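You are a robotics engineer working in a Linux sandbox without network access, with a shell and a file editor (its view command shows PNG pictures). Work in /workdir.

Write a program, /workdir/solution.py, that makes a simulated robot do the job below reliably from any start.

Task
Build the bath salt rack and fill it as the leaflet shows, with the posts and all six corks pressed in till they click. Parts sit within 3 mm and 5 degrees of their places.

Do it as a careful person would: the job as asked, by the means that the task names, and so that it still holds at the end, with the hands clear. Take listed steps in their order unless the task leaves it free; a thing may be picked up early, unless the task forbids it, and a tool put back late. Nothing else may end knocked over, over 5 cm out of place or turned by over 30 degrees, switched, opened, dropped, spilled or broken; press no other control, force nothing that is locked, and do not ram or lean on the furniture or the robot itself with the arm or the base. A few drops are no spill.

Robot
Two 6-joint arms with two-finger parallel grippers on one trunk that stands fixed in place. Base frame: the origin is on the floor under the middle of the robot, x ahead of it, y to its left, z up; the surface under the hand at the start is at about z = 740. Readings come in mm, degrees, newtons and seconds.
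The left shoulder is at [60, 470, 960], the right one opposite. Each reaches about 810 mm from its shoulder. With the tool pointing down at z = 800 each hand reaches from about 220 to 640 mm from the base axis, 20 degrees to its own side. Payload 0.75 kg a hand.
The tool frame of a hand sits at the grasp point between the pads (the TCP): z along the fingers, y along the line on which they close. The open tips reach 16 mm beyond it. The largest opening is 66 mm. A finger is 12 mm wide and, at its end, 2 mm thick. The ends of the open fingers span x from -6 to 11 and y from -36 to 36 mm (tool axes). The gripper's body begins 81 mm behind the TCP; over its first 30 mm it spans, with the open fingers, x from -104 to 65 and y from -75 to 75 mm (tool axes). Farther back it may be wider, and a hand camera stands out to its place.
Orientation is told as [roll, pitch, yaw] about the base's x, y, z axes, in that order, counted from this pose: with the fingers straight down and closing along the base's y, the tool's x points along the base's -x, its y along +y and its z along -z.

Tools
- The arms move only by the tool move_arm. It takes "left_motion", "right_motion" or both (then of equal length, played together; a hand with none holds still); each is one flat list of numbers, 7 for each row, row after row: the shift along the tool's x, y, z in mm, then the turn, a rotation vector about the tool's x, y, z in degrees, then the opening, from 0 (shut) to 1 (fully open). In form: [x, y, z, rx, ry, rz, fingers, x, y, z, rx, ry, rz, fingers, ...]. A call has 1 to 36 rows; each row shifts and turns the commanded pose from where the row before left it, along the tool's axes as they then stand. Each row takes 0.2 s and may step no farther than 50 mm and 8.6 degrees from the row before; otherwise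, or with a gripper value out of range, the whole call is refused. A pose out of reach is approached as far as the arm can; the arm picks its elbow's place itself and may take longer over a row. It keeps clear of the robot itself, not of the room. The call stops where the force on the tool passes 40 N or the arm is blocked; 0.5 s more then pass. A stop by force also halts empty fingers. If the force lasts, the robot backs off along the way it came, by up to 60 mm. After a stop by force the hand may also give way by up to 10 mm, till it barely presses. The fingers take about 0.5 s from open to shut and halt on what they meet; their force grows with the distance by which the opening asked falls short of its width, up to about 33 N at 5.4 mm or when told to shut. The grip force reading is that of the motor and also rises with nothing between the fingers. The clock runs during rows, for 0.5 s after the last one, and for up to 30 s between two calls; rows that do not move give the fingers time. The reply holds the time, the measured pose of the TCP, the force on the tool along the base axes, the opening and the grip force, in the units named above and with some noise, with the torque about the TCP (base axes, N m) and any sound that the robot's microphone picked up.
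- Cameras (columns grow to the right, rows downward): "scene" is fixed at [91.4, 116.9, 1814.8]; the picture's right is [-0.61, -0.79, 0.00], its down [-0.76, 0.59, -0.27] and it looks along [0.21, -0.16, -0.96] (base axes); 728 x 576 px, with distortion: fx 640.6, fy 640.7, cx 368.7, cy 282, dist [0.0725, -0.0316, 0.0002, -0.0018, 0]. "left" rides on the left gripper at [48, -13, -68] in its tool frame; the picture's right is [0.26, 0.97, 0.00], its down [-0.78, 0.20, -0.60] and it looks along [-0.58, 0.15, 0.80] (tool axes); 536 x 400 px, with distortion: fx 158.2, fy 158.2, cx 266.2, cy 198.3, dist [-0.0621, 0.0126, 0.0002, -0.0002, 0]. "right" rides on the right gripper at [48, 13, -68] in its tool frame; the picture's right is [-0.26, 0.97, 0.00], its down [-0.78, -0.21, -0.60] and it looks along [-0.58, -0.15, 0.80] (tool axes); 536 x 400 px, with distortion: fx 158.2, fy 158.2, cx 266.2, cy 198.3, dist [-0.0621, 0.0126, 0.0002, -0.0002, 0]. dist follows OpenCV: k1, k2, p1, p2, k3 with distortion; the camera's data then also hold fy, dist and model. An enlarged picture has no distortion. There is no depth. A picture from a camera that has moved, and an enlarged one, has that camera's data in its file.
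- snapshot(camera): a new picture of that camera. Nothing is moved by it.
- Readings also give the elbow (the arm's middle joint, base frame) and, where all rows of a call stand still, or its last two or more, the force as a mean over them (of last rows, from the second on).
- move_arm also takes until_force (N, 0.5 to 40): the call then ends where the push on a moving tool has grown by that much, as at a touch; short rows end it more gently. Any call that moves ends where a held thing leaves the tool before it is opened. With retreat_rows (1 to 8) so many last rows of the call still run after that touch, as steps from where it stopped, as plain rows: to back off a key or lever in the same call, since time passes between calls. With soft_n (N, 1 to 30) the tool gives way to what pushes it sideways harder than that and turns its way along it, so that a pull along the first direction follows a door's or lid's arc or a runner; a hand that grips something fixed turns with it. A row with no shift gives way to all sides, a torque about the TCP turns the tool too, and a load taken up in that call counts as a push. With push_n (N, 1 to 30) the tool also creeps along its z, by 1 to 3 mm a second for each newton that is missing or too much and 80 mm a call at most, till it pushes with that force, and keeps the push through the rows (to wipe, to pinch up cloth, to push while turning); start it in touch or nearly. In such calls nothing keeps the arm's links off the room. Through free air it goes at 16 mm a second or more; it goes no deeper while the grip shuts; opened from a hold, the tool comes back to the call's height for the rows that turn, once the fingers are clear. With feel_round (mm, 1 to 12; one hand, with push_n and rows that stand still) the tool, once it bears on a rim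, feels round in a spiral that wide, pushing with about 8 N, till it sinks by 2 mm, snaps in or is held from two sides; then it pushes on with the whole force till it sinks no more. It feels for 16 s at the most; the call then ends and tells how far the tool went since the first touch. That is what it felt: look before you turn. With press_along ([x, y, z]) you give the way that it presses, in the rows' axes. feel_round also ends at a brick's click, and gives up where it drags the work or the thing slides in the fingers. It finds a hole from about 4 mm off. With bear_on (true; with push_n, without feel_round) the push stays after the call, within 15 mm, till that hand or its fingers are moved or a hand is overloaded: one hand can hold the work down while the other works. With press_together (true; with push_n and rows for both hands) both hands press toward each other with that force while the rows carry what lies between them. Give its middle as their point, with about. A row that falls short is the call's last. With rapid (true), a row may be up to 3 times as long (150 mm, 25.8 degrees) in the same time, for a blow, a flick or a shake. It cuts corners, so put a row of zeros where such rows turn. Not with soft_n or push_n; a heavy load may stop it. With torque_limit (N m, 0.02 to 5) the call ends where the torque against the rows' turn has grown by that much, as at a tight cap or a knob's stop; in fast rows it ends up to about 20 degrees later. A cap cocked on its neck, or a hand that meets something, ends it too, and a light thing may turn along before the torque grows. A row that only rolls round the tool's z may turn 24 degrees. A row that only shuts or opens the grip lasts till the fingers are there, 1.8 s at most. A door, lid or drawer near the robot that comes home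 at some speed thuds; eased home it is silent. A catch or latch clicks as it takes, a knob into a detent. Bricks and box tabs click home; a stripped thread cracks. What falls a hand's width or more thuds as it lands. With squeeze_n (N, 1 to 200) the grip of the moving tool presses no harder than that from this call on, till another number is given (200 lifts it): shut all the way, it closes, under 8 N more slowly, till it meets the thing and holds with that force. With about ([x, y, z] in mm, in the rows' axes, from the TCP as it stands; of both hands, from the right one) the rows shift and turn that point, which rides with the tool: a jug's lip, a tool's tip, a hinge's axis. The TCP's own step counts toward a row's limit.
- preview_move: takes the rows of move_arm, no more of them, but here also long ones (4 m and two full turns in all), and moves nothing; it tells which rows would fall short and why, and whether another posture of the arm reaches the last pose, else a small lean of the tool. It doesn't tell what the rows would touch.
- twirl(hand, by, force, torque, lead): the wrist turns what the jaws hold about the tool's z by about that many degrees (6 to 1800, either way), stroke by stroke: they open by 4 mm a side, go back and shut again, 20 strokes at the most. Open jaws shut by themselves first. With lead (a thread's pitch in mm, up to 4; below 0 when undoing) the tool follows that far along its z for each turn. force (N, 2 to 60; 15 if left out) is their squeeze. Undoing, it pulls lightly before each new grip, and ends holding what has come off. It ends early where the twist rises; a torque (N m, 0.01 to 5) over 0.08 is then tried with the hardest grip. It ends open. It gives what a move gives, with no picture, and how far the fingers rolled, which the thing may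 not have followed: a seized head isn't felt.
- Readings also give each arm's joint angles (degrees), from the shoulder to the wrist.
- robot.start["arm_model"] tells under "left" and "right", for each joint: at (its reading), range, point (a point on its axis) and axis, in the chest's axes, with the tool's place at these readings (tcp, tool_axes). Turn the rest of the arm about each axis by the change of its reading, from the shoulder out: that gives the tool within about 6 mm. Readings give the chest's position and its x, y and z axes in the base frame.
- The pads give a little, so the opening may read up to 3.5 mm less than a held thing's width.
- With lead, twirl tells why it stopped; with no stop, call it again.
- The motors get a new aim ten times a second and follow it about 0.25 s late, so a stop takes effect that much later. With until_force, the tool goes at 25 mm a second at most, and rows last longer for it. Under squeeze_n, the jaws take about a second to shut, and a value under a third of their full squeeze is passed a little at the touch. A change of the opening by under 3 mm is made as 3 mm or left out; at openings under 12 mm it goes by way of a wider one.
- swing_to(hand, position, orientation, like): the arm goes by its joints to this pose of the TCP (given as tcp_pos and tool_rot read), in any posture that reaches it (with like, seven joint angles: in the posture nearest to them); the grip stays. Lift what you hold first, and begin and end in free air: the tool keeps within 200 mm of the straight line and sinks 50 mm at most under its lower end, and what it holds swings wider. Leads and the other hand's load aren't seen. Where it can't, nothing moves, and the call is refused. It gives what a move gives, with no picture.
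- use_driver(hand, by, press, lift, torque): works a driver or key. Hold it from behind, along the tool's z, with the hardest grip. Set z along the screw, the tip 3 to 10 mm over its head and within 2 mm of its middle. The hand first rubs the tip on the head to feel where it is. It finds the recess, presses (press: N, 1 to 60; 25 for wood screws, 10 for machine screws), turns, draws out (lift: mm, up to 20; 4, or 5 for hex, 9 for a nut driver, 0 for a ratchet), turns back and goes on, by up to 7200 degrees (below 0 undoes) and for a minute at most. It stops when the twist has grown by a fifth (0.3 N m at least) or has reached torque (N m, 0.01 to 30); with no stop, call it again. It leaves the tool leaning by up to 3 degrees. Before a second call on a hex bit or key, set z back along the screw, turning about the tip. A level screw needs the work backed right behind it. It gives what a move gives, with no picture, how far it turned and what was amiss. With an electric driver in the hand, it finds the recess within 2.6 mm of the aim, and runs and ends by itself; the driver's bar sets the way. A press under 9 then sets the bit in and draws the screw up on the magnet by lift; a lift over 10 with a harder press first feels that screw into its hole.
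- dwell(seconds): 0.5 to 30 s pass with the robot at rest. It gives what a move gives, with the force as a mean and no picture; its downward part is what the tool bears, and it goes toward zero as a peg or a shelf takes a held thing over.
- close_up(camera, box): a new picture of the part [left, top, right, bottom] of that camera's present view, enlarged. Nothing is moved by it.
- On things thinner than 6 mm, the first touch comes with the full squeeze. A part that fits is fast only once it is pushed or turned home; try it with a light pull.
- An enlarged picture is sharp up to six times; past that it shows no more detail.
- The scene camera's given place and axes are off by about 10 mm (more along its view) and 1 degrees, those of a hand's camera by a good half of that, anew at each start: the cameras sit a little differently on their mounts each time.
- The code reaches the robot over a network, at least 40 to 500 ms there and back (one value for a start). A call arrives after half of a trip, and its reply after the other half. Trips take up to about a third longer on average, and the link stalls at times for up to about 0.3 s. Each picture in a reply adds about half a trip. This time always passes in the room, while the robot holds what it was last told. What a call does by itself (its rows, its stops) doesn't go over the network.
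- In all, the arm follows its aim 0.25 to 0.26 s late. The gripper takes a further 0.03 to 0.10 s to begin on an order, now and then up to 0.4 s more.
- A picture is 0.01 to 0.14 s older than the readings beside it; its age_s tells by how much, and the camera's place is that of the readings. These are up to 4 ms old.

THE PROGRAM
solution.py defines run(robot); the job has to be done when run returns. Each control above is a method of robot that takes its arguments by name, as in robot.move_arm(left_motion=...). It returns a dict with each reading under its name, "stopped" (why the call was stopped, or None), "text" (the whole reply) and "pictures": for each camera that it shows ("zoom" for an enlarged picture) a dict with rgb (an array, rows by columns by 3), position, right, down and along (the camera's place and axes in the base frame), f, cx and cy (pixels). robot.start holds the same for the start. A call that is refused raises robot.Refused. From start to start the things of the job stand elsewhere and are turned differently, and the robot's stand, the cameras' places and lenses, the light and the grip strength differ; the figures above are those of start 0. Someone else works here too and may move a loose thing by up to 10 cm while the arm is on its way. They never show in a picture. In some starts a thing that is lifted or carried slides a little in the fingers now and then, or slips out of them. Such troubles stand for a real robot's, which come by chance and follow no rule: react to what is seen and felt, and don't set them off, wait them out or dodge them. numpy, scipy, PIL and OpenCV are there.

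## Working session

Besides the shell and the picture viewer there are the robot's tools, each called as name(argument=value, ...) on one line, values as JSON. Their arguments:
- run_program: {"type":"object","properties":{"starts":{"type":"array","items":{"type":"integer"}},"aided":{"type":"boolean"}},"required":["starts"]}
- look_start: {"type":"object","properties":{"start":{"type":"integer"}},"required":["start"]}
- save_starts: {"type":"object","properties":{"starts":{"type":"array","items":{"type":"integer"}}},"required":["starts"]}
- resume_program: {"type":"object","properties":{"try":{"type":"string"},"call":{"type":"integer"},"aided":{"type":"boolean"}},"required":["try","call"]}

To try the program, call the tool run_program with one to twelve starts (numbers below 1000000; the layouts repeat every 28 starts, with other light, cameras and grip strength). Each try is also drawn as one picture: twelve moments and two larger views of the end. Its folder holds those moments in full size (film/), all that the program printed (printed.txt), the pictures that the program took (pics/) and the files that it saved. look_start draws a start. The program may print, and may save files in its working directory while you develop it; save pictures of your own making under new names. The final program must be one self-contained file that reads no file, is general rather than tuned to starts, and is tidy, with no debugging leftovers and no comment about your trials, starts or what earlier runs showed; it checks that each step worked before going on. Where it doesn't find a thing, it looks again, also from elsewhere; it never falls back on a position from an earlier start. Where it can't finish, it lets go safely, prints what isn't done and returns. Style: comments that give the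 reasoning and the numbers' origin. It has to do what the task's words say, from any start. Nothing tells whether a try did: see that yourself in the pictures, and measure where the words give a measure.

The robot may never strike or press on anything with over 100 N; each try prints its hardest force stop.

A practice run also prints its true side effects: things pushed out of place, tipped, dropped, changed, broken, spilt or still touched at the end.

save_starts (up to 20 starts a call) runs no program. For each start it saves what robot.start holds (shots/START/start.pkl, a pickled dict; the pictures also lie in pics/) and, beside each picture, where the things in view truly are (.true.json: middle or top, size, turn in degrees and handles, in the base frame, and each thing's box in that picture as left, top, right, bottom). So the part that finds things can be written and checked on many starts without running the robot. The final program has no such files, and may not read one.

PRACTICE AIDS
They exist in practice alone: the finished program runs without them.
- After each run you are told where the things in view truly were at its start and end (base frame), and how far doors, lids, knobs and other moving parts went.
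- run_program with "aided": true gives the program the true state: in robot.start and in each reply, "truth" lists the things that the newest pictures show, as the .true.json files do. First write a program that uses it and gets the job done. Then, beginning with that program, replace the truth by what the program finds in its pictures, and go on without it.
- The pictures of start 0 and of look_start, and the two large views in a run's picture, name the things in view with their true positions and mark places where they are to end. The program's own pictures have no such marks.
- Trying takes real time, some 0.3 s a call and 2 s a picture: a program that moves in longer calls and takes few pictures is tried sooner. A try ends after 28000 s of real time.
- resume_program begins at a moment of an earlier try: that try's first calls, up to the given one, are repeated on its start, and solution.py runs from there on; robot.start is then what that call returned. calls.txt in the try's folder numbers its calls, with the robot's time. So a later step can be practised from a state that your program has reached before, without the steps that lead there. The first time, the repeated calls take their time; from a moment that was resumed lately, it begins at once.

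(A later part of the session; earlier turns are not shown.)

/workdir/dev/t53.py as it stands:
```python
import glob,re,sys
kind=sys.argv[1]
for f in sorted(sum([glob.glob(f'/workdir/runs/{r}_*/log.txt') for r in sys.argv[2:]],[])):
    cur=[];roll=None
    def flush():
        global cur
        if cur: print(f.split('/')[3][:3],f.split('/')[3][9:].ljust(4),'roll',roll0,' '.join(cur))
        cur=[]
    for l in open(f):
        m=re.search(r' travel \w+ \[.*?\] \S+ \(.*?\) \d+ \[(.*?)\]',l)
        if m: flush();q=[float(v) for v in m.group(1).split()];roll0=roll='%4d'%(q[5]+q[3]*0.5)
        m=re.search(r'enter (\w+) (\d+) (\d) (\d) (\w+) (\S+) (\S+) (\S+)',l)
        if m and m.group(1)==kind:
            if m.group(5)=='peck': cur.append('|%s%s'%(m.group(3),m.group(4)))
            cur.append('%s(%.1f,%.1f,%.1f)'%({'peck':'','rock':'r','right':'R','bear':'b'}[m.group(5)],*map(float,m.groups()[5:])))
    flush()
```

run_program(starts=[226,254,196,197,200,202,203,205,207,208,210,211])

```text
start 226: the program ran to its end; ended at 1046 s after 494 calls; force stops 0; side effects: none; picture: runs/051_start226/film.png
truly, at the start (base frame, mm): salt rack foot middle [366.0, -118.0, 750.0], turned -91.0 degrees; rack rail middle [437.0, -405.0, 764.0], turned -90.0 degrees; salt tube middle [399.0, 169.0, 802.0], turned -92.0 degrees; salt tube middle [306.0, 93.0, 802.0], turned -92.0 degrees; salt tube middle [312.0, 252.0, 802.0], turned -92.0 degrees; salt tube middle [396.0, 89.0, 802.0], turned -92.0 degrees; salt tube middle [309.0, 173.0, 802.0], turned -92.0 degrees; salt tube middle [402.0, 249.0, 802.0], turned -92.0 degrees; rack post middle [300.0, -495.0, 792.0], turned -90.0 degrees; rack post middle [360.0, -495.0, 792.0], turned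 -90.0 degrees; tube cork middle [290.0, -255.0, 752.0], turned 39.0 degrees; tube cork middle [257.0, -342.0, 752.0], turned 125.0 degrees; tube cork middle [300.0, -425.0, 762.0], turned -90.0 degrees; tube cork middle [360.0, -305.0, 762.0], turned -90.0 degrees; tube cork middle [403.0, -355.0, 760.0], turned -92.0 degrees; tube cork middle [259.0, -471.0, 752.0], turned -40.0 degrees
truly, at the end (base frame, mm): salt rack foot middle [272.0, -108.0, 750.0], turned -89.0 degrees; rack rail middle [272.0, -109.0, 820.0], turned -89.0 degrees; salt tube middle [271.0, -18.0, 807.0], turned 174.0 degrees; salt tube middle [272.0, -54.0, 807.0], turned 145.0 degrees; salt tube middle [272.0, -90.0, 807.0], turned -148.0 degrees; salt tube middle [273.0, -126.0, 807.0], turned -163.0 degrees; salt tube middle [273.0, -162.0, 807.0], turned 167.0 degrees; salt tube middle [273.0, -198.0, 807.0], turned 169.0 degrees; rack post middle [275.0, -228.0, 791.0], turned -35.0 degrees; tube cork middle [273.0, -162.0, 864.0], turned 170.0 degrees; tube cork middle [272.0, -54.0, 864.0], turned 75.0 degrees; tube cork middle [272.0, -90.0, 864.0], turned -180.0 degrees; tube cork middle [271.0, -18.0, 864.0], turned 59.0 degrees; tube cork middle [273.0, -198.0, 864.0], turned 34.0 degrees; tube cork middle [273.0, -126.0, 864.0], turned -92.0 degrees; cork and rail board middle [369.0, -405.0, 751.0], turned -90.0 degrees
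The rack is built and filled.

start 254: the program ran to its end; ended at 1353 s after 565 calls; force stops 0; side effects: none; picture: runs/051_start254/film.png
truly, at the start (base frame, mm): salt rack foot middle [366.0, -118.0, 750.0], turned -91.0 degrees; rack rail middle [437.0, -405.0, 764.0], turned -90.0 degrees; salt tube middle [399.0, 169.0, 802.0], turned -92.0 degrees; salt tube middle [306.0, 93.0, 802.0], turned -92.0 degrees; salt tube middle [312.0, 252.0, 802.0], turned -92.0 degrees; salt tube middle [396.0, 89.0, 802.0], turned -92.0 degrees; salt tube middle [309.0, 173.0, 802.0], turned -92.0 degrees; salt tube middle [402.0, 249.0, 802.0], turned -92.0 degrees; rack post middle [300.0, -495.0, 792.0], turned -90.0 degrees; rack post middle [360.0, -495.0, 792.0], turned -90.0 degrees; tube cork middle [290.0, -255.0, 752.0], turned 39.0 degrees; tube cork middle [257.0, -342.0, 752.0], turned 125.0 degrees; tube cork middle [300.0, -425.0, 762.0], turned -90.0 degrees; tube cork middle [360.0, -305.0, 762.0], turned -90.0 degrees; tube cork middle [403.0, -355.0, 760.0], turned -92.0 degrees; tube cork middle [259.0, -471.0, 752.0], turned -40.0 degrees
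truly, at the end (base frame, mm): salt rack foot middle [272.0, -113.0, 750.0], turned -90.0 degrees; rack rail middle [272.0, -114.0, 820.0], turned -90.0 degrees; salt tube middle [271.0, -24.0, 807.0], turned 179.0 degrees; salt tube middle [271.0, -59.0, 807.0], turned 166.0 degrees; salt tube middle [272.0, -95.0, 807.0], turned -165.0 degrees; salt tube middle [271.0, -131.0, 807.0], turned -166.0 degrees; salt tube middle [273.0, -167.0, 808.0], turned 165.0 degrees; salt tube middle [272.0, -203.0, 808.0], turned 149.0 degrees; rack post middle [271.0, 7.0, 791.0], turned -16.0 degrees; rack post middle [273.0, -233.0, 791.0], turned -36.0 degrees; tube cork middle [273.0, -167.0, 864.0], turned 144.0 degrees; tube cork middle [271.0, -59.0, 864.0], turned 7.0 degrees; tube cork middle [272.0, -95.0, 864.0], turned -170.0 degrees; tube cork middle [271.0, -24.0, 864.0], turned 59.0 degrees; tube cork middle [272.0, -203.0, 864.0], turned -3.0 degrees; tube cork middle [271.0, -131.0, 864.0], turned -143.0 degrees
The rack is built and filled.

start 196: the program ran to its end; ended at 1062 s after 531 calls; force stops 0; side effects: none; picture: runs/051_start196/film.png
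truly, at the start (base frame, mm): salt rack foot middle [472.0, -2.0, 750.0], turned -94.0 degrees; rack rail middle [476.0, -310.0, 764.0], turned -89.0 degrees; salt tube middle [449.0, 299.0, 802.0], turned -89.0 degrees; salt tube middle [361.0, 217.0, 802.0], turned -89.0 degrees; salt tube middle [358.0, 377.0, 802.0], turned -89.0 degrees; salt tube middle [451.0, 219.0, 802.0], turned -89.0 degrees; salt tube middle [359.0, 297.0, 802.0], turned -89.0 degrees; salt tube middle [448.0, 379.0, 802.0], turned -89.0 degrees; rack post middle [340.0, -402.0, 792.0], turned -89.0 degrees; rack post middle [400.0, -401.0, 792.0], turned -89.0 degrees; tube cork middle [338.0, -212.0, 762.0], turned -89.0 degrees; tube cork middle [339.0, -272.0, 762.0], turned -89.0 degrees; tube cork middle [295.0, -347.0, 752.0], turned -168.0 degrees; tube cork middle [398.0, -211.0, 762.0], turned -89.0 degrees; tube cork middle [399.0, -271.0, 762.0], turned -89.0 degrees; tube cork middle [317.0, -148.0, 752.0], turned 152.0 degrees
truly, at the end (base frame, mm): salt rack foot middle [328.0, -21.0, 750.0], turned -91.0 degrees; rack rail middle [327.0, -21.0, 820.0], turned -91.0 degrees; salt tube middle [329.0, 69.0, 807.0], turned 164.0 degrees; salt tube middle [329.0, 33.0, 807.0], turned 180.0 degrees; salt tube middle [329.0, -3.0, 807.0], turned 134.0 degrees; salt tube middle [328.0, -39.0, 807.0], turned 165.0 degrees; salt tube middle [327.0, -74.0, 808.0], turned -164.0 degrees; salt tube middle [327.0, -111.0, 808.0], turned -97.0 degrees; rack post middle [329.0, 99.0, 791.0], turned -111.0 degrees; rack post middle [327.0, -141.0, 791.0], turned -59.0 degrees; tube cork middle [329.0, 69.0, 864.0], turned -174.0 degrees; tube cork middle [328.0, -39.0, 864.0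], turned -133.0 degrees; tube cork middle [327.0, -74.0, 864.0], turned 130.0 degrees; tube cork middle [329.0, 33.0, 864.0], turned 175.0 degrees; tube cork middle [329.0, -3.0, 864.0], turned 40.0 degrees; tube cork middle [327.0, -111.0, 864.0], turned 143.0 degrees
The rack is built and filled.

start 197: the program ran to its end; ended at 1077 s after 534 calls; force stops 0; side effects: none; picture: runs/051_start197/film.png
truly, at the start (base frame, mm): salt rack foot middle [421.0, -59.0, 750.0], turned -91.0 degrees; rack rail middle [437.0, -355.0, 764.0], turned -90.0 degrees; salt tube middle [400.0, 253.0, 802.0], turned -89.0 degrees; salt tube middle [311.0, 171.0, 802.0], turned -89.0 degrees; salt tube middle [308.0, 331.0, 802.0], turned -89.0 degrees; salt tube middle [401.0, 173.0, 802.0], turned -89.0 degrees; salt tube middle [310.0, 251.0, 802.0], turned -89.0 degrees; salt tube middle [398.0, 333.0, 802.0], turned -89.0 degrees; rack post middle [300.0, -445.0, 792.0], turned -90.0 degrees; rack post middle [360.0, -445.0, 792.0], turned -90.0 degrees; tube cork middle [257.0, -419.0, 752.0], turned 53.0 degrees; tube cork middle [255.0, -343.0, 752.0], turned -15.0 degrees; tube cork middle [300.0, -375.0, 762.0], turned -90.0 degrees; tube cork middle [256.0, -233.0, 752.0], turned 64.0 degrees; tube cork middle [335.0, -191.0, 752.0], turned 21.0 degrees; tube cork middle [360.0, -375.0, 762.0], turned -90.0 degrees
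truly, at the end (base frame, mm): salt rack foot middle [278.0, -39.0, 750.0], turned -90.0 degrees; rack rail middle [278.0, -39.0, 820.0], turned -90.0 degrees; salt tube middle [277.0, 51.0, 807.0], turned 166.0 degrees; salt tube middle [278.0, 15.0, 807.0], turned 167.0 degrees; salt tube middle [278.0, -21.0, 807.0], turned 156.0 degrees; salt tube middle [279.0, -57.0, 807.0], turned 165.0 degrees; salt tube middle [278.0, -93.0, 807.0], turned -177.0 degrees; salt tube middle [278.0, -129.0, 807.0], turned -82.0 degrees; rack post middle [278.0, 81.0, 791.0], turned 31.0 degrees; rack post middle [278.0, -159.0, 791.0], turned -48.0 degrees; tube cork middle [278.0, -93.0, 864.0], turned 24.0 degrees; tube cork middle [278.0, 15.0, 864.0], turned -70.0 degrees; tube cork middle [278.0, -21.0, 864.0], turned 161.0 degrees; tube cork middle [277.0, 51.0, 864.0], turned -17.0 degrees; tube cork middle [278.0, -129.0, 864.0], turned -167.0 degrees; tube cork middle [279.0, -57.0, 864.0], turned -175.0 degrees
The rack is built and filled.

start 200: the program ran to its end; ended at 1108 s after 513 calls; force stops 0; side effects: none; picture: runs/051_start200/film.png
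truly, at the start (base frame, mm): salt rack foot middle [446.0, -1.0, 750.0], turned -83.0 degrees; rack rail middle [487.0, -305.0, 764.0], turned -90.0 degrees; salt tube middle [458.0, 298.0, 802.0], turned -91.0 degrees; salt tube middle [366.0, 220.0, 802.0], turned -91.0 degrees; salt tube middle [370.0, 380.0, 802.0], turned -91.0 degrees; salt tube middle [456.0, 218.0, 802.0], turned -91.0 degrees; salt tube middle [368.0, 300.0, 802.0], turned -91.0 degrees; salt tube middle [460.0, 378.0, 802.0], turned -91.0 degrees; rack post middle [350.0, -395.0, 792.0], turned -90.0 degrees; rack post middle [410.0, -395.0, 792.0], turned -90.0 degrees; tube cork middle [306.0, -201.0, 752.0], turned 3.0 degrees; tube cork middle [357.0, -143.0, 753.0], turned 179.0 degrees; tube cork middle [350.0, -325.0, 762.0], turned -90.0 degrees; tube cork middle [410.0, -205.0, 762.0], turned -90.0 degrees; tube cork middle [304.0, -311.0, 752.0], turned -29.0 degrees; tube cork middle [410.0, -325.0, 762.0], turned -90.0 degrees
truly, at the end (base frame, mm): salt rack foot middle [325.0, -29.0, 750.0], turned -91.0 degrees; rack rail middle [325.0, -29.0, 820.0], turned -91.0 degrees; salt tube middle [327.0, 61.0, 807.0], turned 165.0 degrees; salt tube middle [326.0, 25.0, 807.0], turned 177.0 degrees; salt tube middle [325.0, -10.0, 807.0], turned 164.0 degrees; salt tube middle [325.0, -47.0, 808.0], turned -174.0 degrees; salt tube middle [324.0, -83.0, 807.0], turned 166.0 degrees; salt tube middle [324.0, -118.0, 808.0], turned -99.0 degrees; rack post middle [327.0, 91.0, 791.0], turned -114.0 degrees; rack post middle [323.0, -149.0, 791.0], turned -59.0 degrees; tube cork middle [327.0, 61.0, 864.0], turned -50.0 degrees; tube cork middle [324.0, -119.0, 864.0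], turned -99.0 degrees; tube cork middle [325.0, -47.0, 864.0], turned -125.0 degrees; tube cork middle [326.0, 25.0, 864.0], turned -42.0 degrees; tube cork middle [325.0, -10.0, 864.0], turned -83.0 degrees; tube cork middle [324.0, -83.0, 864.0], turned 45.0 degrees
The rack is built and filled.

start 202: the program ran to its end; ended at 1163 s after 469 calls; force stops 0; side effects: none; picture: runs/051_start202/film.png
truly, at the start (base frame, mm): salt rack foot middle [370.0, -94.0, 750.0], turned -115.0 degrees; rack rail middle [435.0, -413.0, 764.0], turned -90.0 degrees; salt tube middle [404.0, 193.0, 802.0], turned -90.0 degrees; salt tube middle [314.0, 113.0, 802.0], turned -90.0 degrees; salt tube middle [314.0, 273.0, 802.0], turned -90.0 degrees; salt tube middle [404.0, 113.0, 802.0], turned -90.0 degrees; salt tube middle [314.0, 193.0, 802.0], turned -90.0 degrees; salt tube middle [404.0, 273.0, 802.0], turned -90.0 degrees; rack post middle [298.0, -504.0, 792.0], turned -90.0 degrees; rack post middle [358.0, -504.0, 792.0], turned -90.0 degrees; tube cork middle [297.0, -314.0, 762.0], turned -90.0 degrees; tube cork middle [297.0, -374.0, 762.0], turned -90.0 degrees; tube cork middle [254.0, -470.0, 752.0], turned 58.0 degrees; tube cork middle [357.0, -314.0, 762.0], turned -90.0 degrees; tube cork middle [357.0, -374.0, 762.0], turned -90.0 degrees; tube cork middle [358.0, -434.0, 762.0], turned -90.0 degrees
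truly, at the end (base frame, mm): salt rack foot middle [274.0, -92.0, 750.0], turned -90.0 degrees; rack rail middle [274.0, -92.0, 820.0], turned -90.0 degrees; salt tube middle [274.0, -2.0, 807.0], turned 167.0 degrees; salt tube middle [274.0, -38.0, 807.0], turned 171.0 degrees; salt tube middle [274.0, -74.0, 807.0], turned 150.0 degrees; salt tube middle [275.0, -109.0, 807.0], turned -164.0 degrees; salt tube middle [275.0, -145.0, 807.0], turned -164.0 degrees; salt tube middle [275.0, -181.0, 808.0], turned 150.0 degrees; rack post middle [274.0, 28.0, 791.0], turned -16.0 degrees; rack post middle [275.0, -212.0, 791.0], turned -34.0 degrees; tube cork middle [274.0, -38.0, 864.0], turned -177.0 degrees; tube cork middle [275.0, -109.0, 864.0], turned -148.0 degrees; tube cork middle [275.0, -182.0, 864.0], turned -25.0 degrees; tube cork middle [274.0, -2.0, 864.0], turned -168.0 degrees; tube cork middle [274.0, -74.0, 864.0], turned 171.0 degrees; tube cork middle [275.0, -145.0, 864.0], turned -179.0 degrees
The rack is built and filled.

start 203: the program ran to its end; ended at 1026 s after 518 calls; force stops 0; side effects: none; picture: runs/051_start203/film.png
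truly, at the start (base frame, mm): salt rack foot middle [446.0, -8.0, 750.0], turned -94.0 degrees; rack rail middle [480.0, -315.0, 764.0], turned -93.0 degrees; salt tube middle [463.0, 306.0, 802.0], turned -91.0 degrees; salt tube middle [372.0, 228.0, 802.0], turned -91.0 degrees; salt tube middle [375.0, 387.0, 802.0], turned -91.0 degrees; salt tube middle [462.0, 226.0, 802.0], turned -91.0 degrees; salt tube middle [373.0, 308.0, 802.0], turned -91.0 degrees; salt tube middle [465.0, 386.0, 802.0], turned -91.0 degrees; rack post middle [339.0, -398.0, 792.0], turned -93.0 degrees; rack post middle [399.0, -401.0, 792.0], turned -93.0 degrees; tube cork middle [305.0, -200.0, 752.0], turned 1.0 degrees; tube cork middle [339.0, -145.0, 752.0], turned -176.0 degrees; tube cork middle [342.0, -328.0, 762.0], turned -93.0 degrees; tube cork middle [379.0, -223.0, 761.0], turned 72.0 degrees; tube cork middle [405.0, -271.0, 762.0], turned -93.0 degrees; tube cork middle [402.0, -331.0, 762.0], turned -93.0 degrees
truly, at the end (base frame, mm): salt rack foot middle [324.0, -20.0, 750.0], turned -91.0 degrees; rack rail middle [324.0, -20.0, 820.0], turned -91.0 degrees; salt tube middle [326.0, 70.0, 807.0], turned 155.0 degrees; salt tube middle [325.0, 34.0, 807.0], turned 164.0 degrees; salt tube middle [324.0, -2.0, 807.0], turned 146.0 degrees; salt tube middle [324.0, -37.0, 807.0], turned 165.0 degrees; salt tube middle [323.0, -74.0, 807.0], turned 173.0 degrees; salt tube middle [323.0, -109.0, 808.0], turned -75.0 degrees; rack post middle [326.0, 100.0, 791.0], turned -112.0 degrees; rack post middle [322.0, -140.0, 791.0], turned -32.0 degrees; tube cork middle [326.0, 70.0, 864.0], turned -94.0 degrees; tube cork middle [323.0, -109.0, 864.0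], turned -162.0 degrees; tube cork middle [324.0, -37.0, 864.0], turned -150.0 degrees; tube cork middle [325.0, 34.0, 864.0], turned -163.0 degrees; tube cork middle [324.0, -2.0, 864.0], turned 17.0 degrees; tube cork middle [323.0, -74.0, 864.0], turned -131.0 degrees
The rack is built and filled.

start 205: the program ran to its end; ended at 1334 s after 608 calls; force stops 0; side effects: none; picture: runs/051_start205/film.png
truly, at the start (base frame, mm): salt rack foot middle [468.0, 80.0, 750.0], turned -83.0 degrees; rack rail middle [522.0, -204.0, 764.0], turned -89.0 degrees; salt tube middle [504.0, 395.0, 802.0], turned -89.0 degrees; salt tube middle [415.0, 313.0, 802.0], turned -89.0 degrees; salt tube middle [412.0, 472.0, 802.0], turned -89.0 degrees; salt tube middle [505.0, 315.0, 802.0], turned -89.0 degrees; salt tube middle [414.0, 393.0, 802.0], turned -89.0 degrees; salt tube middle [502.0, 475.0, 802.0], turned -89.0 degrees; rack post middle [387.0, -297.0, 792.0], turned -89.0 degrees; rack post middle [447.0, -296.0, 792.0], turned -89.0 degrees; tube cork middle [371.0, -61.0, 752.0], turned -54.0 degrees; tube cork middle [385.0, -167.0, 762.0], turned -89.0 degrees; tube cork middle [386.0, -227.0, 762.0], turned -89.0 degrees; tube cork middle [412.0, -120.0, 761.0], turned -75.0 degrees; tube cork middle [445.0, -166.0, 762.0], turned -89.0 degrees; tube cork middle [446.0, -226.0, 762.0], turned -89.0 degrees
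truly, at the end (base frame, mm): salt rack foot middle [370.0, 65.0, 750.0], turned -89.0 degrees; rack rail middle [370.0, 65.0, 820.0], turned -89.0 degrees; salt tube middle [368.0, 154.0, 807.0], turned 108.0 degrees; salt tube middle [369.0, 119.0, 807.0], turned 160.0 degrees; salt tube middle [370.0, 82.0, 807.0], turned 148.0 degrees; salt tube middle [371.0, 47.0, 807.0], turned 167.0 degrees; salt tube middle [371.0, 10.0, 808.0], turned 152.0 degrees; salt tube middle [372.0, -25.0, 807.0], turned 160.0 degrees; rack post middle [367.0, 185.0, 791.0], turned 47.0 degrees; rack post middle [372.0, -55.0, 791.0], turned -87.0 degrees; tube cork middle [372.0, -25.0, 864.0], turned -45.0 degrees; tube cork middle [370.0, 82.0, 864.0], turned -121.0 degrees; tube cork middle [371.0, 10.0, 864.0], turned -169.0 degrees; tube cork middle [368.0, 154.0, 864.0], turned -11.0 degrees; tube cork middle [369.0, 119.0, 864.0], turned 70.0 degrees; tube cork middle [371.0, 47.0, 864.0], turned -136.0 degrees
The rack is built and filled.

start 207: the program ran to its end; ended at 1031 s after 495 calls; force stops 0; side effects: none; picture: runs/051_start207/film.png
truly, at the start (base frame, mm): salt rack foot middle [537.0, -9.0, 750.0], turned -81.0 degrees; rack rail middle [587.0, -305.0, 764.0], turned -90.0 degrees; salt tube middle [565.0, 285.0, 802.0], turned -90.0 degrees; salt tube middle [475.0, 205.0, 802.0], turned -90.0 degrees; salt tube middle [475.0, 365.0, 802.0], turned -90.0 degrees; salt tube middle [565.0, 205.0, 802.0], turned -90.0 degrees; salt tube middle [475.0, 285.0, 802.0], turned -90.0 degrees; salt tube middle [565.0, 365.0, 802.0], turned -90.0 degrees; rack post middle [450.0, -395.0, 792.0], turned -90.0 degrees;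 rack post middle [510.0, -395.0, 792.0], turned -90.0 degrees; tube cork middle [444.0, -137.0, 752.0], turned 104.0 degrees; tube cork middle [404.0, -265.0, 752.0], turned -81.0 degrees; tube cork middle [450.0, -325.0, 762.0], turned -90.0 degrees; tube cork middle [510.0, -205.0, 762.0], turned -90.0 degrees; tube cork middle [510.0, -265.0, 762.0], turned -90.0 degrees; tube cork middle [510.0, -325.0, 762.0], turned -90.0 degrees
truly, at the end (base frame, mm): salt rack foot middle [428.0, -25.0, 750.0], turned -90.0 degrees; rack rail middle [427.0, -25.0, 820.0], turned -90.0 degrees; salt tube middle [429.0, 66.0, 807.0], turned -166.0 degrees; salt tube middle [428.0, 29.0, 807.0], turned -172.0 degrees; salt tube middle [428.0, -7.0, 807.0], turned 167.0 degrees; salt tube middle [428.0, -43.0, 807.0], turned -166.0 degrees; salt tube middle [428.0, -79.0, 807.0], turned -179.0 degrees; salt tube middle [427.0, -114.0, 807.0], turned 164.0 degrees; rack post middle [429.0, 95.0, 791.0], turned 10.0 degrees; rack post middle [427.0, -145.0, 791.0], turned -89.0 degrees; tube cork middle [427.0, -114.0, 864.0], turned 56.0 degrees; tube cork middle [428.0, 29.0, 864.0], turned 13.0 degrees; tube cork middle [428.0, -43.0, 864.0], turned 14.0 degrees; tube cork middle [429.0, 66.0, 864.0], turned -134.0 degrees; tube cork middle [428.0, -7.0, 864.0], turned -73.0 degrees; tube cork middle [428.0, -79.0, 864.0], turned 25.0 degrees
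truly, parts that move: kitchen scale tare button slides from 0 (shut) to 2 (open) mm: -0 at the start, -0 to -0 on the way, -0 at the end
The rack is built and filled.

start 208: the program ran to its end; ended at 1232 s after 519 calls; force stops 0; side effects: none; picture: runs/051_start208/film.png
truly, at the start (base frame, mm): salt rack foot middle [554.0, 38.0, 750.0], turned -94.0 degrees; rack rail middle [587.0, -255.0, 764.0], turned -90.0 degrees; salt tube middle [565.0, 335.0, 802.0], turned -90.0 degrees; salt tube middle [475.0, 255.0, 802.0], turned -90.0 degrees; salt tube middle [475.0, 415.0, 802.0], turned -90.0 degrees; salt tube middle [565.0, 255.0, 802.0], turned -90.0 degrees; salt tube middle [475.0, 335.0, 802.0], turned -90.0 degrees; salt tube middle [565.0, 415.0, 802.0], turned -90.0 degrees; rack post middle [450.0, -345.0, 792.0], turned -90.0 degrees; rack post middle [510.0, -345.0, 792.0], turned -90.0 degrees; tube cork middle [510.0, -155.0, 762.0], turned 93.0 degrees; tube cork middle [481.0, -259.0, 761.0], turned -107.0 degrees; tube cork middle [409.0, -328.0, 752.0], turned 164.0 degrees; tube cork middle [466.0, -105.0, 752.0], turned -118.0 degrees; tube cork middle [510.0, -215.0, 762.0], turned -90.0 degrees; tube cork middle [409.0, -188.0, 752.0], turned 171.0 degrees
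truly, at the end (base frame, mm): salt rack foot middle [424.0, 17.0, 750.0], turned -90.0 degrees; rack rail middle [424.0, 17.0, 820.0], turned -90.0 degrees; salt tube middle [425.0, 108.0, 807.0], turned -166.0 degrees; salt tube middle [424.0, 71.0, 807.0], turned -166.0 degrees; salt tube middle [424.0, 36.0, 807.0], turned 164.0 degrees; salt tube middle [423.0, -1.0, 807.0], turned -166.0 degrees; salt tube middle [424.0, -36.0, 807.0], turned 167.0 degrees; salt tube middle [424.0, -72.0, 807.0], turned -74.0 degrees; rack post middle [425.0, 137.0, 791.0], turned -131.0 degrees; rack post middle [424.0, -103.0, 791.0], turned -90.0 degrees; tube cork middle [425.0, 108.0, 864.0], turned 35.0 degrees; tube cork middle [423.0, -1.0, 864.0], turned 156.0 degrees; tube cork middle [424.0, -36.0, 864.0], turned 51.0 degrees; tube cork middle [424.0, -72.0, 864.0], turned -131.0 degrees; tube cork middle [424.0, 36.0, 864.0], turned -135.0 degrees; tube cork middle [424.0, 71.0, 864.0], turned -109.0 degrees
truly, parts that move: kitchen scale tare button slides from 0 (shut) to 2 (open) mm: -0 at the start, -0 to -0 on the way, -0 at the end
The rack is built and filled.

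start 210: the program ran to its end; ended at 1211 s after 553 calls; force stops 0; side effects: none; picture: runs/051_start210/film.png
truly, at the start (base frame, mm): salt rack foot middle [401.0, -52.0, 750.0], turned 135.0 degrees; rack rail middle [487.0, -355.0, 764.0], turned -90.0 degrees; salt tube middle [451.0, 237.0, 802.0], turned -89.0 degrees; salt tube middle [362.0, 156.0, 802.0], turned -89.0 degrees; salt tube middle [360.0, 316.0, 802.0], turned -89.0 degrees; salt tube middle [452.0, 157.0, 802.0], turned -89.0 degrees; salt tube middle [361.0, 236.0, 802.0], turned -89.0 degrees; salt tube middle [450.0, 317.0, 802.0], turned -89.0 degrees; rack post middle [350.0, -445.0, 792.0], turned -90.0 degrees; rack post middle [410.0, -445.0, 792.0], turned -90.0 degrees; tube cork middle [358.0, -194.0, 753.0], turned 0.0 degrees; tube cork middle [350.0, -315.0, 762.0], turned -90.0 degrees; tube cork middle [307.0, -378.0, 752.0], turned -145.0 degrees; tube cork middle [410.0, -255.0, 762.0], turned -90.0 degrees; tube cork middle [410.0, -315.0, 762.0], turned -90.0 degrees; tube cork middle [410.0, -375.0, 762.0], turned -90.0 degrees
truly, at the end (base frame, mm): salt rack foot middle [324.0, -44.0, 750.0], turned 91.0 degrees; rack rail middle [324.0, -44.0, 820.0], turned -89.0 degrees; salt tube middle [325.0, -133.0, 807.0], turned -173.0 degrees; salt tube middle [325.0, -97.0, 808.0], turned -153.0 degrees; salt tube middle [325.0, -61.0, 807.0], turned 171.0 degrees; salt tube middle [324.0, -25.0, 807.0], turned 167.0 degrees; salt tube middle [323.0, 10.0, 807.0], turned 142.0 degrees; salt tube middle [322.0, 47.0, 807.0], turned 106.0 degrees; rack post middle [321.0, 76.0, 791.0], turned -114.0 degrees; rack post middle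 [326.0, -164.0, 791.0], turned 180.0 degrees; tube cork middle [325.0, -133.0, 864.0], turned 37.0 degrees; tube cork middle [324.0, -25.0, 864.0], turned 21.0 degrees; tube cork middle [325.0, -98.0, 864.0], turned 179.0 degrees; tube cork middle [322.0, 47.0, 864.0], turned 150.0 degrees; tube cork middle [323.0, 10.0, 864.0], turned -9.0 degrees; tube cork middle [325.0, -61.0, 864.0], turned 41.0 degrees
truly, parts that move: kitchen scale tare button slides from 0 (shut) to 2 (open) mm: -0 at the start, -0 to -0 on the way, -0 at the end
The rack is built and filled.

start 211: the program ran to its end; ended at 1211 s after 533 calls; force stops 0; side effects: none; picture: runs/051_start211/film.png
truly, at the start (base frame, mm): salt rack foot middle [442.0, 98.0, 750.0], turned 65.0 degrees; rack rail middle [537.0, -205.0, 764.0], turned -90.0 degrees; salt tube middle [498.0, 406.0, 802.0], turned -89.0 degrees; salt tube middle [409.0, 325.0, 802.0], turned -89.0 degrees; salt tube middle [407.0, 485.0, 802.0], turned -89.0 degrees; salt tube middle [499.0, 326.0, 802.0], turned -89.0 degrees; salt tube middle [408.0, 405.0, 802.0], turned -89.0 degrees; salt tube middle [497.0, 486.0, 802.0], turned -89.0 degrees; rack post middle [400.0, -295.0, 792.0], turned -90.0 degrees; rack post middle [460.0, -295.0, 792.0], turned -90.0 degrees; tube cork middle [400.0, -105.0, 762.0], turned -90.0 degrees; tube cork middle [358.0, -136.0, 752.0], turned -179.0 degrees; tube cork middle [400.0, -225.0, 762.0], turned -90.0 degrees; tube cork middle [358.0, -277.0, 752.0], turned -158.0 degrees; tube cork middle [356.0, -78.0, 752.0], turned -108.0 degrees; tube cork middle [460.0, -225.0, 762.0], turned -90.0 degrees
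truly, at the end (base frame, mm): salt rack foot middle [370.0, 64.0, 750.0], turned 91.0 degrees; rack rail middle [369.0, 64.0, 820.0], turned -89.0 degrees; salt tube middle [371.0, -25.0, 808.0], turned 145.0 degrees; salt tube middle [370.0, 10.0, 807.0], turned 108.0 degrees; salt tube middle [370.0, 46.0, 807.0], turned 97.0 degrees; salt tube middle [370.0, 83.0, 807.0], turned 166.0 degrees; salt tube middle [369.0, 119.0, 807.0], turned 106.0 degrees; salt tube middle [368.0, 154.0, 807.0], turned 106.0 degrees; rack post middle [368.0, 184.0, 791.0], turned 66.0 degrees; rack post middle [371.0, -56.0, 791.0], turned 177.0 degrees; tube cork middle [368.0, 154.0, 864.0], turned -175.0 degrees; tube cork middle [369.0, 119.0, 864.0], turned -105.0 degrees; tube cork middle [370.0, 46.0, 864.0], turned 10.0 degrees; tube cork middle [370.0, 10.0, 864.0], turned 125.0 degrees; tube cork middle [371.0, -25.0, 864.0], turned -4.0 degrees; tube cork middle [370.0, 83.0, 864.0], turned -153.0 degrees
The rack is built and filled.
```

```bash
cd /workdir && grep -H -E "TROUBLE|DROPPED|mount" runs/051_*/log.txt | cut -c10-170; python3 dev/t53.py post 051 | cut -c1-230
```

```text
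start196/log.txt:[8] mount left 0.93 [-4.8 -0.1  1.2  0.3 -0.1  0.3]
start196/log.txt:[14] mount right 0.96 [-5.4  2.5  0.  -0.4 -0.2  0.2]
start197/log.txt:[8] mount left 0.92 [-7.2  1.2  2.   0.2 -0.7  0.5]
start197/log.txt:[14] mount right 0.96 [-0.5 -2.1  7.7  0.1 -0.1 -0.1]
start200/log.txt:[8] mount left 0.95 [-2.6  4.4  1.7  0.5  0.1  0.3]
start200/log.txt:[14] mount right 0.93 [-0.9  3.2 -0.5 -0.8  0.4 -0.3]
start202/log.txt:[8] mount left 0.88 [ 1.6 -5.4  0.1  0.1  0.2 -0.2]
start202/log.txt:[14] mount right 0.97 [-6.1 -5.2  7.7 -0.   0.3  0.3]
start203/log.txt:[8] mount left 0.91 [ 4.9  5.8 -0.8  0.5  0.1 -0.2]
start203/log.txt:[14] mount right 0.92 [-7.3 -1.3 -2.7  0.5 -0.2 -0.2]
start205/log.txt:[8] mount left 0.95 [ 3.4 -2.8 -4.2  0.2  0.3 -0.3]
start205/log.txt:[14] mount right 0.95 [ 2.   0.   4.8 -0.4  0.4 -0. ]
start205/log.txt:[68] TROUBLE the foot is not where it was
start205/log.txt:[159] TROUBLE the foot is not where it was
start205/log.txt:[169] TROUBLE the foot is not where it was
start205/log.txt:[179] TROUBLE the foot is not where it was
start205/log.txt:[189] TROUBLE the foot is not where it was
start205/log.txt:[199] TROUBLE the foot is not where it was
start205/log.txt:[209] TROUBLE the foot is not where it was
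start207/log.txt:[8] mount left 0.94 [-0.9 -0.1 -1.8  0.2  0.2  0.1]
start207/log.txt:[14] mount right 0.95 [-0.2  1.9  2.   0.2 -0.2 -0.5]
start208/log.txt:[8] mount left 0.97 [ 5.6 -1.7 -3.1 -0.1  0.1 -0.1]
start208/log.txt:[14] mount right 0.97 [-1.2 -0.7  1.9  0.1  0.1  0.1]
start208/log.txt:[145] TROUBLE the foot is not where it was
start210/log.txt:[8] mount left 0.95 [-8.5  2.1  8.   0.3  0.3  0. ]
start210/log.txt:[14] mount right 0.95 [ 0.9  4.   3.4 -0.9  0.7  0. ]
start211/log.txt:[8] mount left 0.96 [ 8.6  0.6 -8.3 -0.2  0.2  0.4]
start211/log.txt:[14] mount right 0.94 [-9.7 -5.2  7.1 -0.4 -0.3  0.3]
start226/log.txt:[8] mount left 0.93 [ 2.1 -5.4  8.4  0.6  0.6 -0.4]
start226/log.txt:[14] mount right 0.97 [-2.   1.2  2.7 -0.5  0.3  0.1]
start226/log.txt:[160] TROUBLE the foot is not where it was
start254/log.txt:[8] mount left 0.91 [ 0.5  1.3 12.8  0.1  0.2  0.7]
start254/log.txt:[14] mount right 0.96 [-3.6  2.1  1.1  0.1  0.2 -0.6]
051 196  roll    3 |00 (-0.8,0.7,-4.6) R(-1.7,0.8,-9.4)
051 196  roll  -64 |00 (2.9,0.2,0.2) r(-1.4,-2.5,-2.2) R(-3.4,-2.6,-7.1)
051 197  roll   27 |00 (0.5,0.5,-2.8) r(-3.8,-3.5,-2.3) R(-5.6,-2.0,-8.8)
051 197  roll  -75 |00 (1.5,-0.2,0.2) r(-1.0,0.2,-0.9) b(-1.3,0.3,-1.0) |01 (0.9,1.7,-2.8) r(-1.8,-0.9,-2.2) R(-4.9,-1.1,-7.0)
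051 200  roll    1 |00 (-0.2,0.4,-1.4) r(-5.5,-3.9,-5.3) R(-6.1,-2.5,-10.4)
051 200  roll  -66 |00 (0.6,-0.6,-2.1) r(-3.6,-0.1,-2.6) R(-4.6,-0.6,-8.2)
051 202  roll   87 |00 (0.5,0.3,-4.0) R(-3.4,2.2,-9.0)
051 202  roll  -81 |00 (1.6,-0.3,-0.6) r(-3.4,-0.6,-2.0) R(-5.1,-0.3,-6.7)
051 203  roll    2 |00 (-0.6,-0.1,-2.8) r(-3.5,-1.1,-3.9) R(-5.3,-0.2,-9.9)
051 203  roll   68 |00 (2.6,0.6,0.3) r(-2.2,-0.2,-1.9) R(-3.3,1.0,-6.3)
051 205  roll  -12 |00 (-0.1,-0.1,-4.8) R(-2.5,0.2,-10.3)
051 205  roll  -41 |00 (2.3,-0.5,-0.2) r(-0.9,-0.5,-2.1) R(-2.9,-0.7,-8.4)
051 207  roll    1 |00 (-0.6,-0.4,-4.9) R(-4.8,0.0,-9.8)
051 207  roll  -43 |00 (0.4,-0.3,-3.2) R(-2.4,-0.1,-6.9)
051 208  roll   -9 |00 (-0.3,1.0,-6.8) R(-1.1,0.8,-8.7)
051 208  roll  -37 |00 (1.1,-0.4,-0.3) r(-1.8,-0.7,-4.5) R(-4.0,-0.2,-9.6)
051 210  roll   18 |00 (0.8,0.4,-0.5) r(-3.0,-1.3,-1.8) R(-4.9,0.4,-9.6)
051 210  roll   81 |00 (0.1,-0.8,-3.9) R(-2.3,0.1,-7.3)
051 211  roll  -24 |00 (1.0,0.6,-4.0) R(-3.4,1.0,-8.9)
051 211  roll   76 |00 (2.7,0.7,0.6) r(-1.7,0.1,-1.5) b(-2.0,0.1,-1.6) |01 (2.5,0.7,0.6) r(-1.4,2.2,-1.6) b(-2.5,3.5,-2.7) R(-4.6,4.2,-7.7)
051 226  roll   86 |00 (0.5,-0.1,-4.2) R(-2.9,1.7,-9.6)
051 226  roll   88 |00 (-0.4,0.4,-3.2) R(-3.2,0.5,-7.2)
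051 254  roll   87 |00 (1.4,0.4,0.0) r(-2.2,-0.6,-1.0) b(-2.5,-0.1,-2.2) R(-5.5,2.3,-7.6)
051 254  roll   89 |00 (-1.0,-0.4,-2.9) r(-4.3,-1.3,-2.5) R(-5.9,0.0,-7.1)
```

View /workdir/runs/051_start226/film.png

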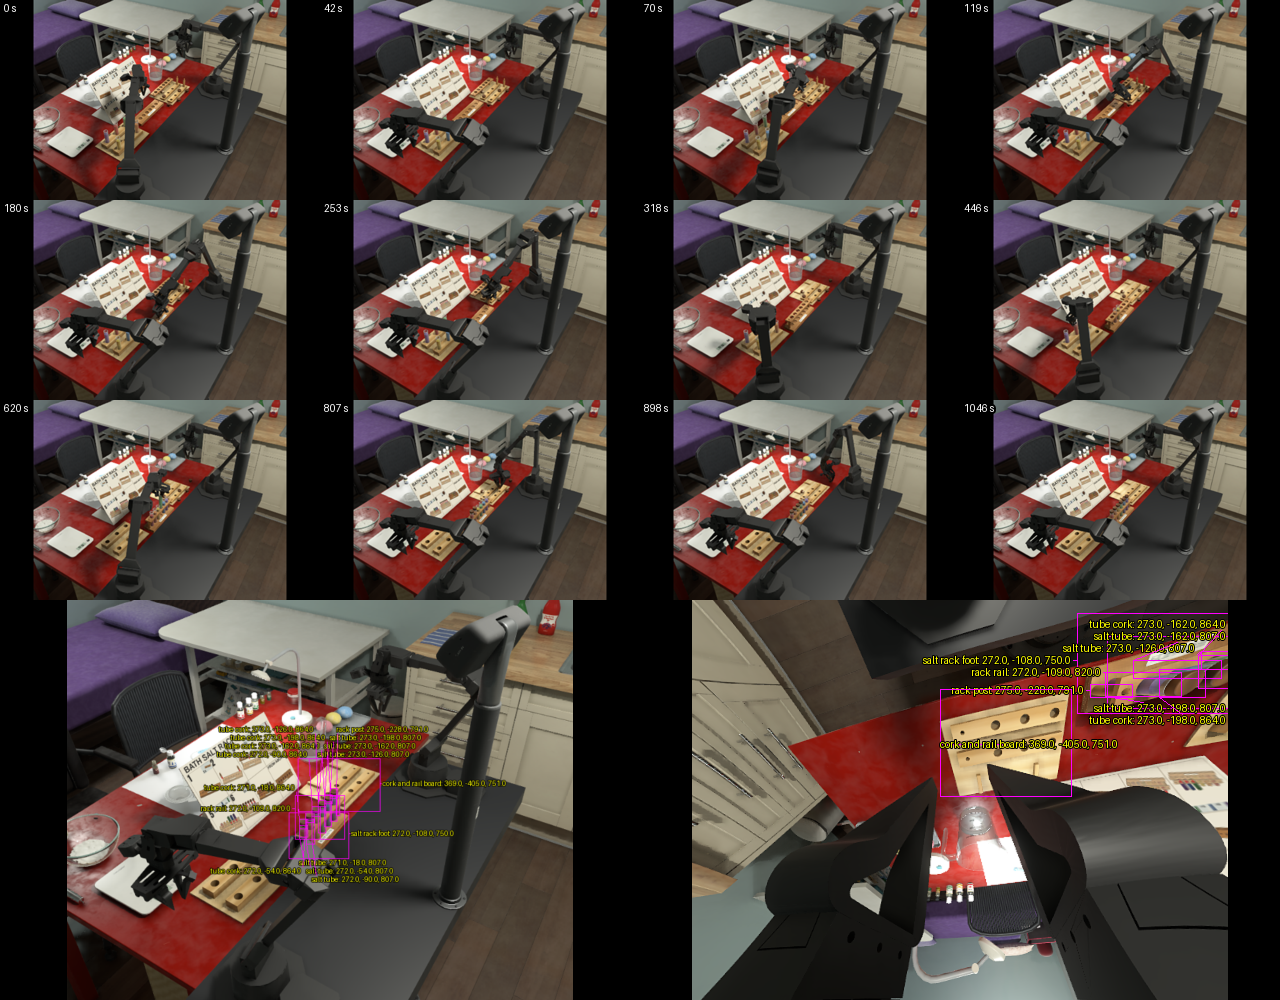

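```bash
cd /workdir && cat L; ./L 051_start205 140 185 | cut -c1-220 | grep -v settle
```

```text
#!/bin/bash
# L run from to [width]
awk -v a=$2 -v b=$3 '{n=substr($1,2)+0} n>=a&&n<=b' runs/$1/log.txt | grep -v "guess" | cut -c1-${4:-200}
[140]   press 4 [-1.1 -2.5  0.1] 14.7
[141]   press 7 [-0.9 -2.4 -0.1] 14.7
[142]       ROBOT: heard: snap
[142]   press 10 [-0.3 -1.7 -1.1] 14.7
[145] DONE right post
[145] CHECKPOINT rail
[145] plan rail right 0.6 20.0 20.0 91.19 [ 22.8  44.6  79.1  25.8  50.5 -80.7]
[145]  travel right [ 522.1 -202.2  821.7] 0.0 (40, 0) 10 [ 22.8  39.9  78.3  24.1  55.6 -77.9] None
[147]   locate right cork board 0.91 405 [ 0.5  0.2 -0.2  0.   0.  -0.1] [1.3 1.3 1.  0.2 0.2 0.3]
[147]   refine rail 0.91 317 [ 0.   0.  -0.   0.  -0.   0.1] [0.1 0.1 0.2 0.1 0.4 0.1]
[154]   locate right cork board 0.89 329 [-0.3 -0.2  0.4 -0.  -0.1 -0.1] [0.6 0.6 0.6 0.2 0.2 0.1]
[154]   refine rail 0.89 301 [-0. -0.  0. -0. -0. -0.] [0.  0.1 0.1 0.1 0.3 0. ]
[154]   off by [ 1.   0.5 -0.7]
[155]   width 41.3
[156]  travel right [305.3  74.5 874.9] 0.0 (0, 40) 14 [ 62.4  41.4  64.   12.6  56.2 -30.5] 1.17
[159]     rival 0.75 0.63 206.04
[159]     rival 0.75 0.99 110.61
[159]   locate right foot 0.75 188 None None
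[159] TROUBLE the foot is not where it was
[159] CHECKPOINT trouble
[160]  travel right [ 388.4 -500.  1040. ] 0.0 (0, 0) 20 [ -7.6 -18.4 115.    3.8  62.9  -6.7] 0.65
[161]  travel left [ 305.8   69.9 1100.1] 0.0 (0, 0) 21 [-64.9  16.6  62.3  15.   92.7 -66.3] None
[163] spot foot 0.69 [372.  72.] 2.0
[163]     rival 0.83 0.56 310.19
[163]     rival 0.83 0.57 325.31
[163]   locate left foot 0.83 317 [-1.6  2.4 -0.   0.  -0.  -1.4] [7.2 8.  1.1 0.3 0.3 2.9]
[163]  travel left [ 333.9   82.5 1012.3] 0.0 (0, 0) 4 [-57.2  19.2  73.5   5.4  82.1 -61.5] None
[165]   locate left foot 0.92 664 [-1.2  0.   0.   0.1 -0.2  0. ] [1.7 1.8 1.  0.3 0.3 0.2]
[165] FOOT [369.6  72.6] 0.53 [369.6  72.6] 837.69 837.69 [333.4 153.8  46.1  93.6  98.8 157.1] [333.4 153.8  46.1  93.6  98.8 157.1] 0
[165]  travel left [ 260.  500. 1040.] 0.0 (0, 0) 19 [  9.7 -29.4 121.5  -3.   87.7   6.1] None
[166]  travel right [304.6  72.8 874.9] 0.0 (0, 0) 20 [ 62.4  41.   64.8  12.7  55.8 -30.7] 0.56
[169]     rival 0.77 0.66 198.5
[169]     rival 0.77 0.97 111.68
[169]   locate right foot 0.77 183 None None
[169] TROUBLE the foot is not where it was
[169] CHECKPOINT trouble
[170]  travel right [ 388.4 -500.  1040. ] 0.0 (0, 0) 20 [ -7.6 -18.4 115.    3.8  62.9  -6.9] 0.73
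[171]  travel left [ 305.8   69.9 1100.1] 0.0 (0, 0) 21 [-65.1  16.3  62.7  15.3  92.4 -66.5] None
[173] spot foot 0.7 [372.  72.] 2.0
[173]     rival 0.83 0.55 311.8
[173]     rival 0.83 0.56 326.7
[173]   locate left foot 0.83 319 [-2.4  2.5 -0.   0.   0.  -1.5] [7.1 8.  0.9 0.2 0.2 2.9]
[173]  travel left [ 333.1   82.6 1012.3] 0.0 (0, 0) 4 [-57.3  19.   73.8   5.6  82.  -61.8] None
[175]   locate left foot 0.92 664 [-0.2 -0.4 -0.1  0.1 -0.1  0. ] [1.5 1.7 0.9 0.2 0.2 0.2]
[175] FOOT [369.5  72.4] 0.52 [369.5  72.4] 837.2 837.2 [333.3 153.7  46.   93.5  98.7 157. ] [333.3 153.7  46.   93.5  98.7 157. ] 0
[175]  travel left [ 260.  500. 1040.] 0.0 (0, 0) 19 [  9.7 -29.4 121.5  -3.   87.7   6.1] None
[176]  travel right [304.5  72.6 874.9] 0.0 (0, 0) 20 [ 62.4  41.   64.8  12.7  55.8 -30.7] 0.71
[179]     rival 0.78 0.65 195.24
[179]     rival 0.78 0.97 111.0
[179]   locate right foot 0.78 180 None None
[179] TROUBLE the foot is not where it was
[179] CHECKPOINT trouble
[180]  travel right [ 389. -500. 1040.] 0.0 (0, 0) 20 [ -7.6 -18.4 115.    3.8  62.7  -6.9] 0.63
[181]  travel left [ 305.8   69.9 1100.1] 0.0 (0, 0) 21 [-65.1  16.3  62.8  15.3  92.3 -66.5] None
[183] spot foot 0.69 [372.  72.] 2.0
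[183]     rival 0.83 0.56 312.6
[183]     rival 0.83 0.56 327.06
[183]   locate left foot 0.83 318 [-2.6  2.5 -0.1  0.   0.  -1.5] [7.2 8.  0.8 0.2 0.2 2.9]
[183]  travel left [ 333.    82.6 1012.3] 0.0 (0, 0) 4 [-57.4  19.   73.9   5.6  81.9 -61.8] None
[185]   locate left foot 0.92 664 [-0.  -0.4 -0.2  0.1 -0.1  0. ] [1.5 1.6 0.9 0.2 0.2 0.2]
[185] FOOT [369.5  72.4] 0.53 [369.5  72.4] 837.08 837.08 [333.3 153.7  46.   93.5  98.7 157. ] [333.3 153.7  46.   93.5  98.7 157. ] 0
[185]  travel left [ 260.  500. 1040.] 0.0 (0, 0) 19 [  9.7 -29.4 121.5  -3.   87.7   6.1] None
```

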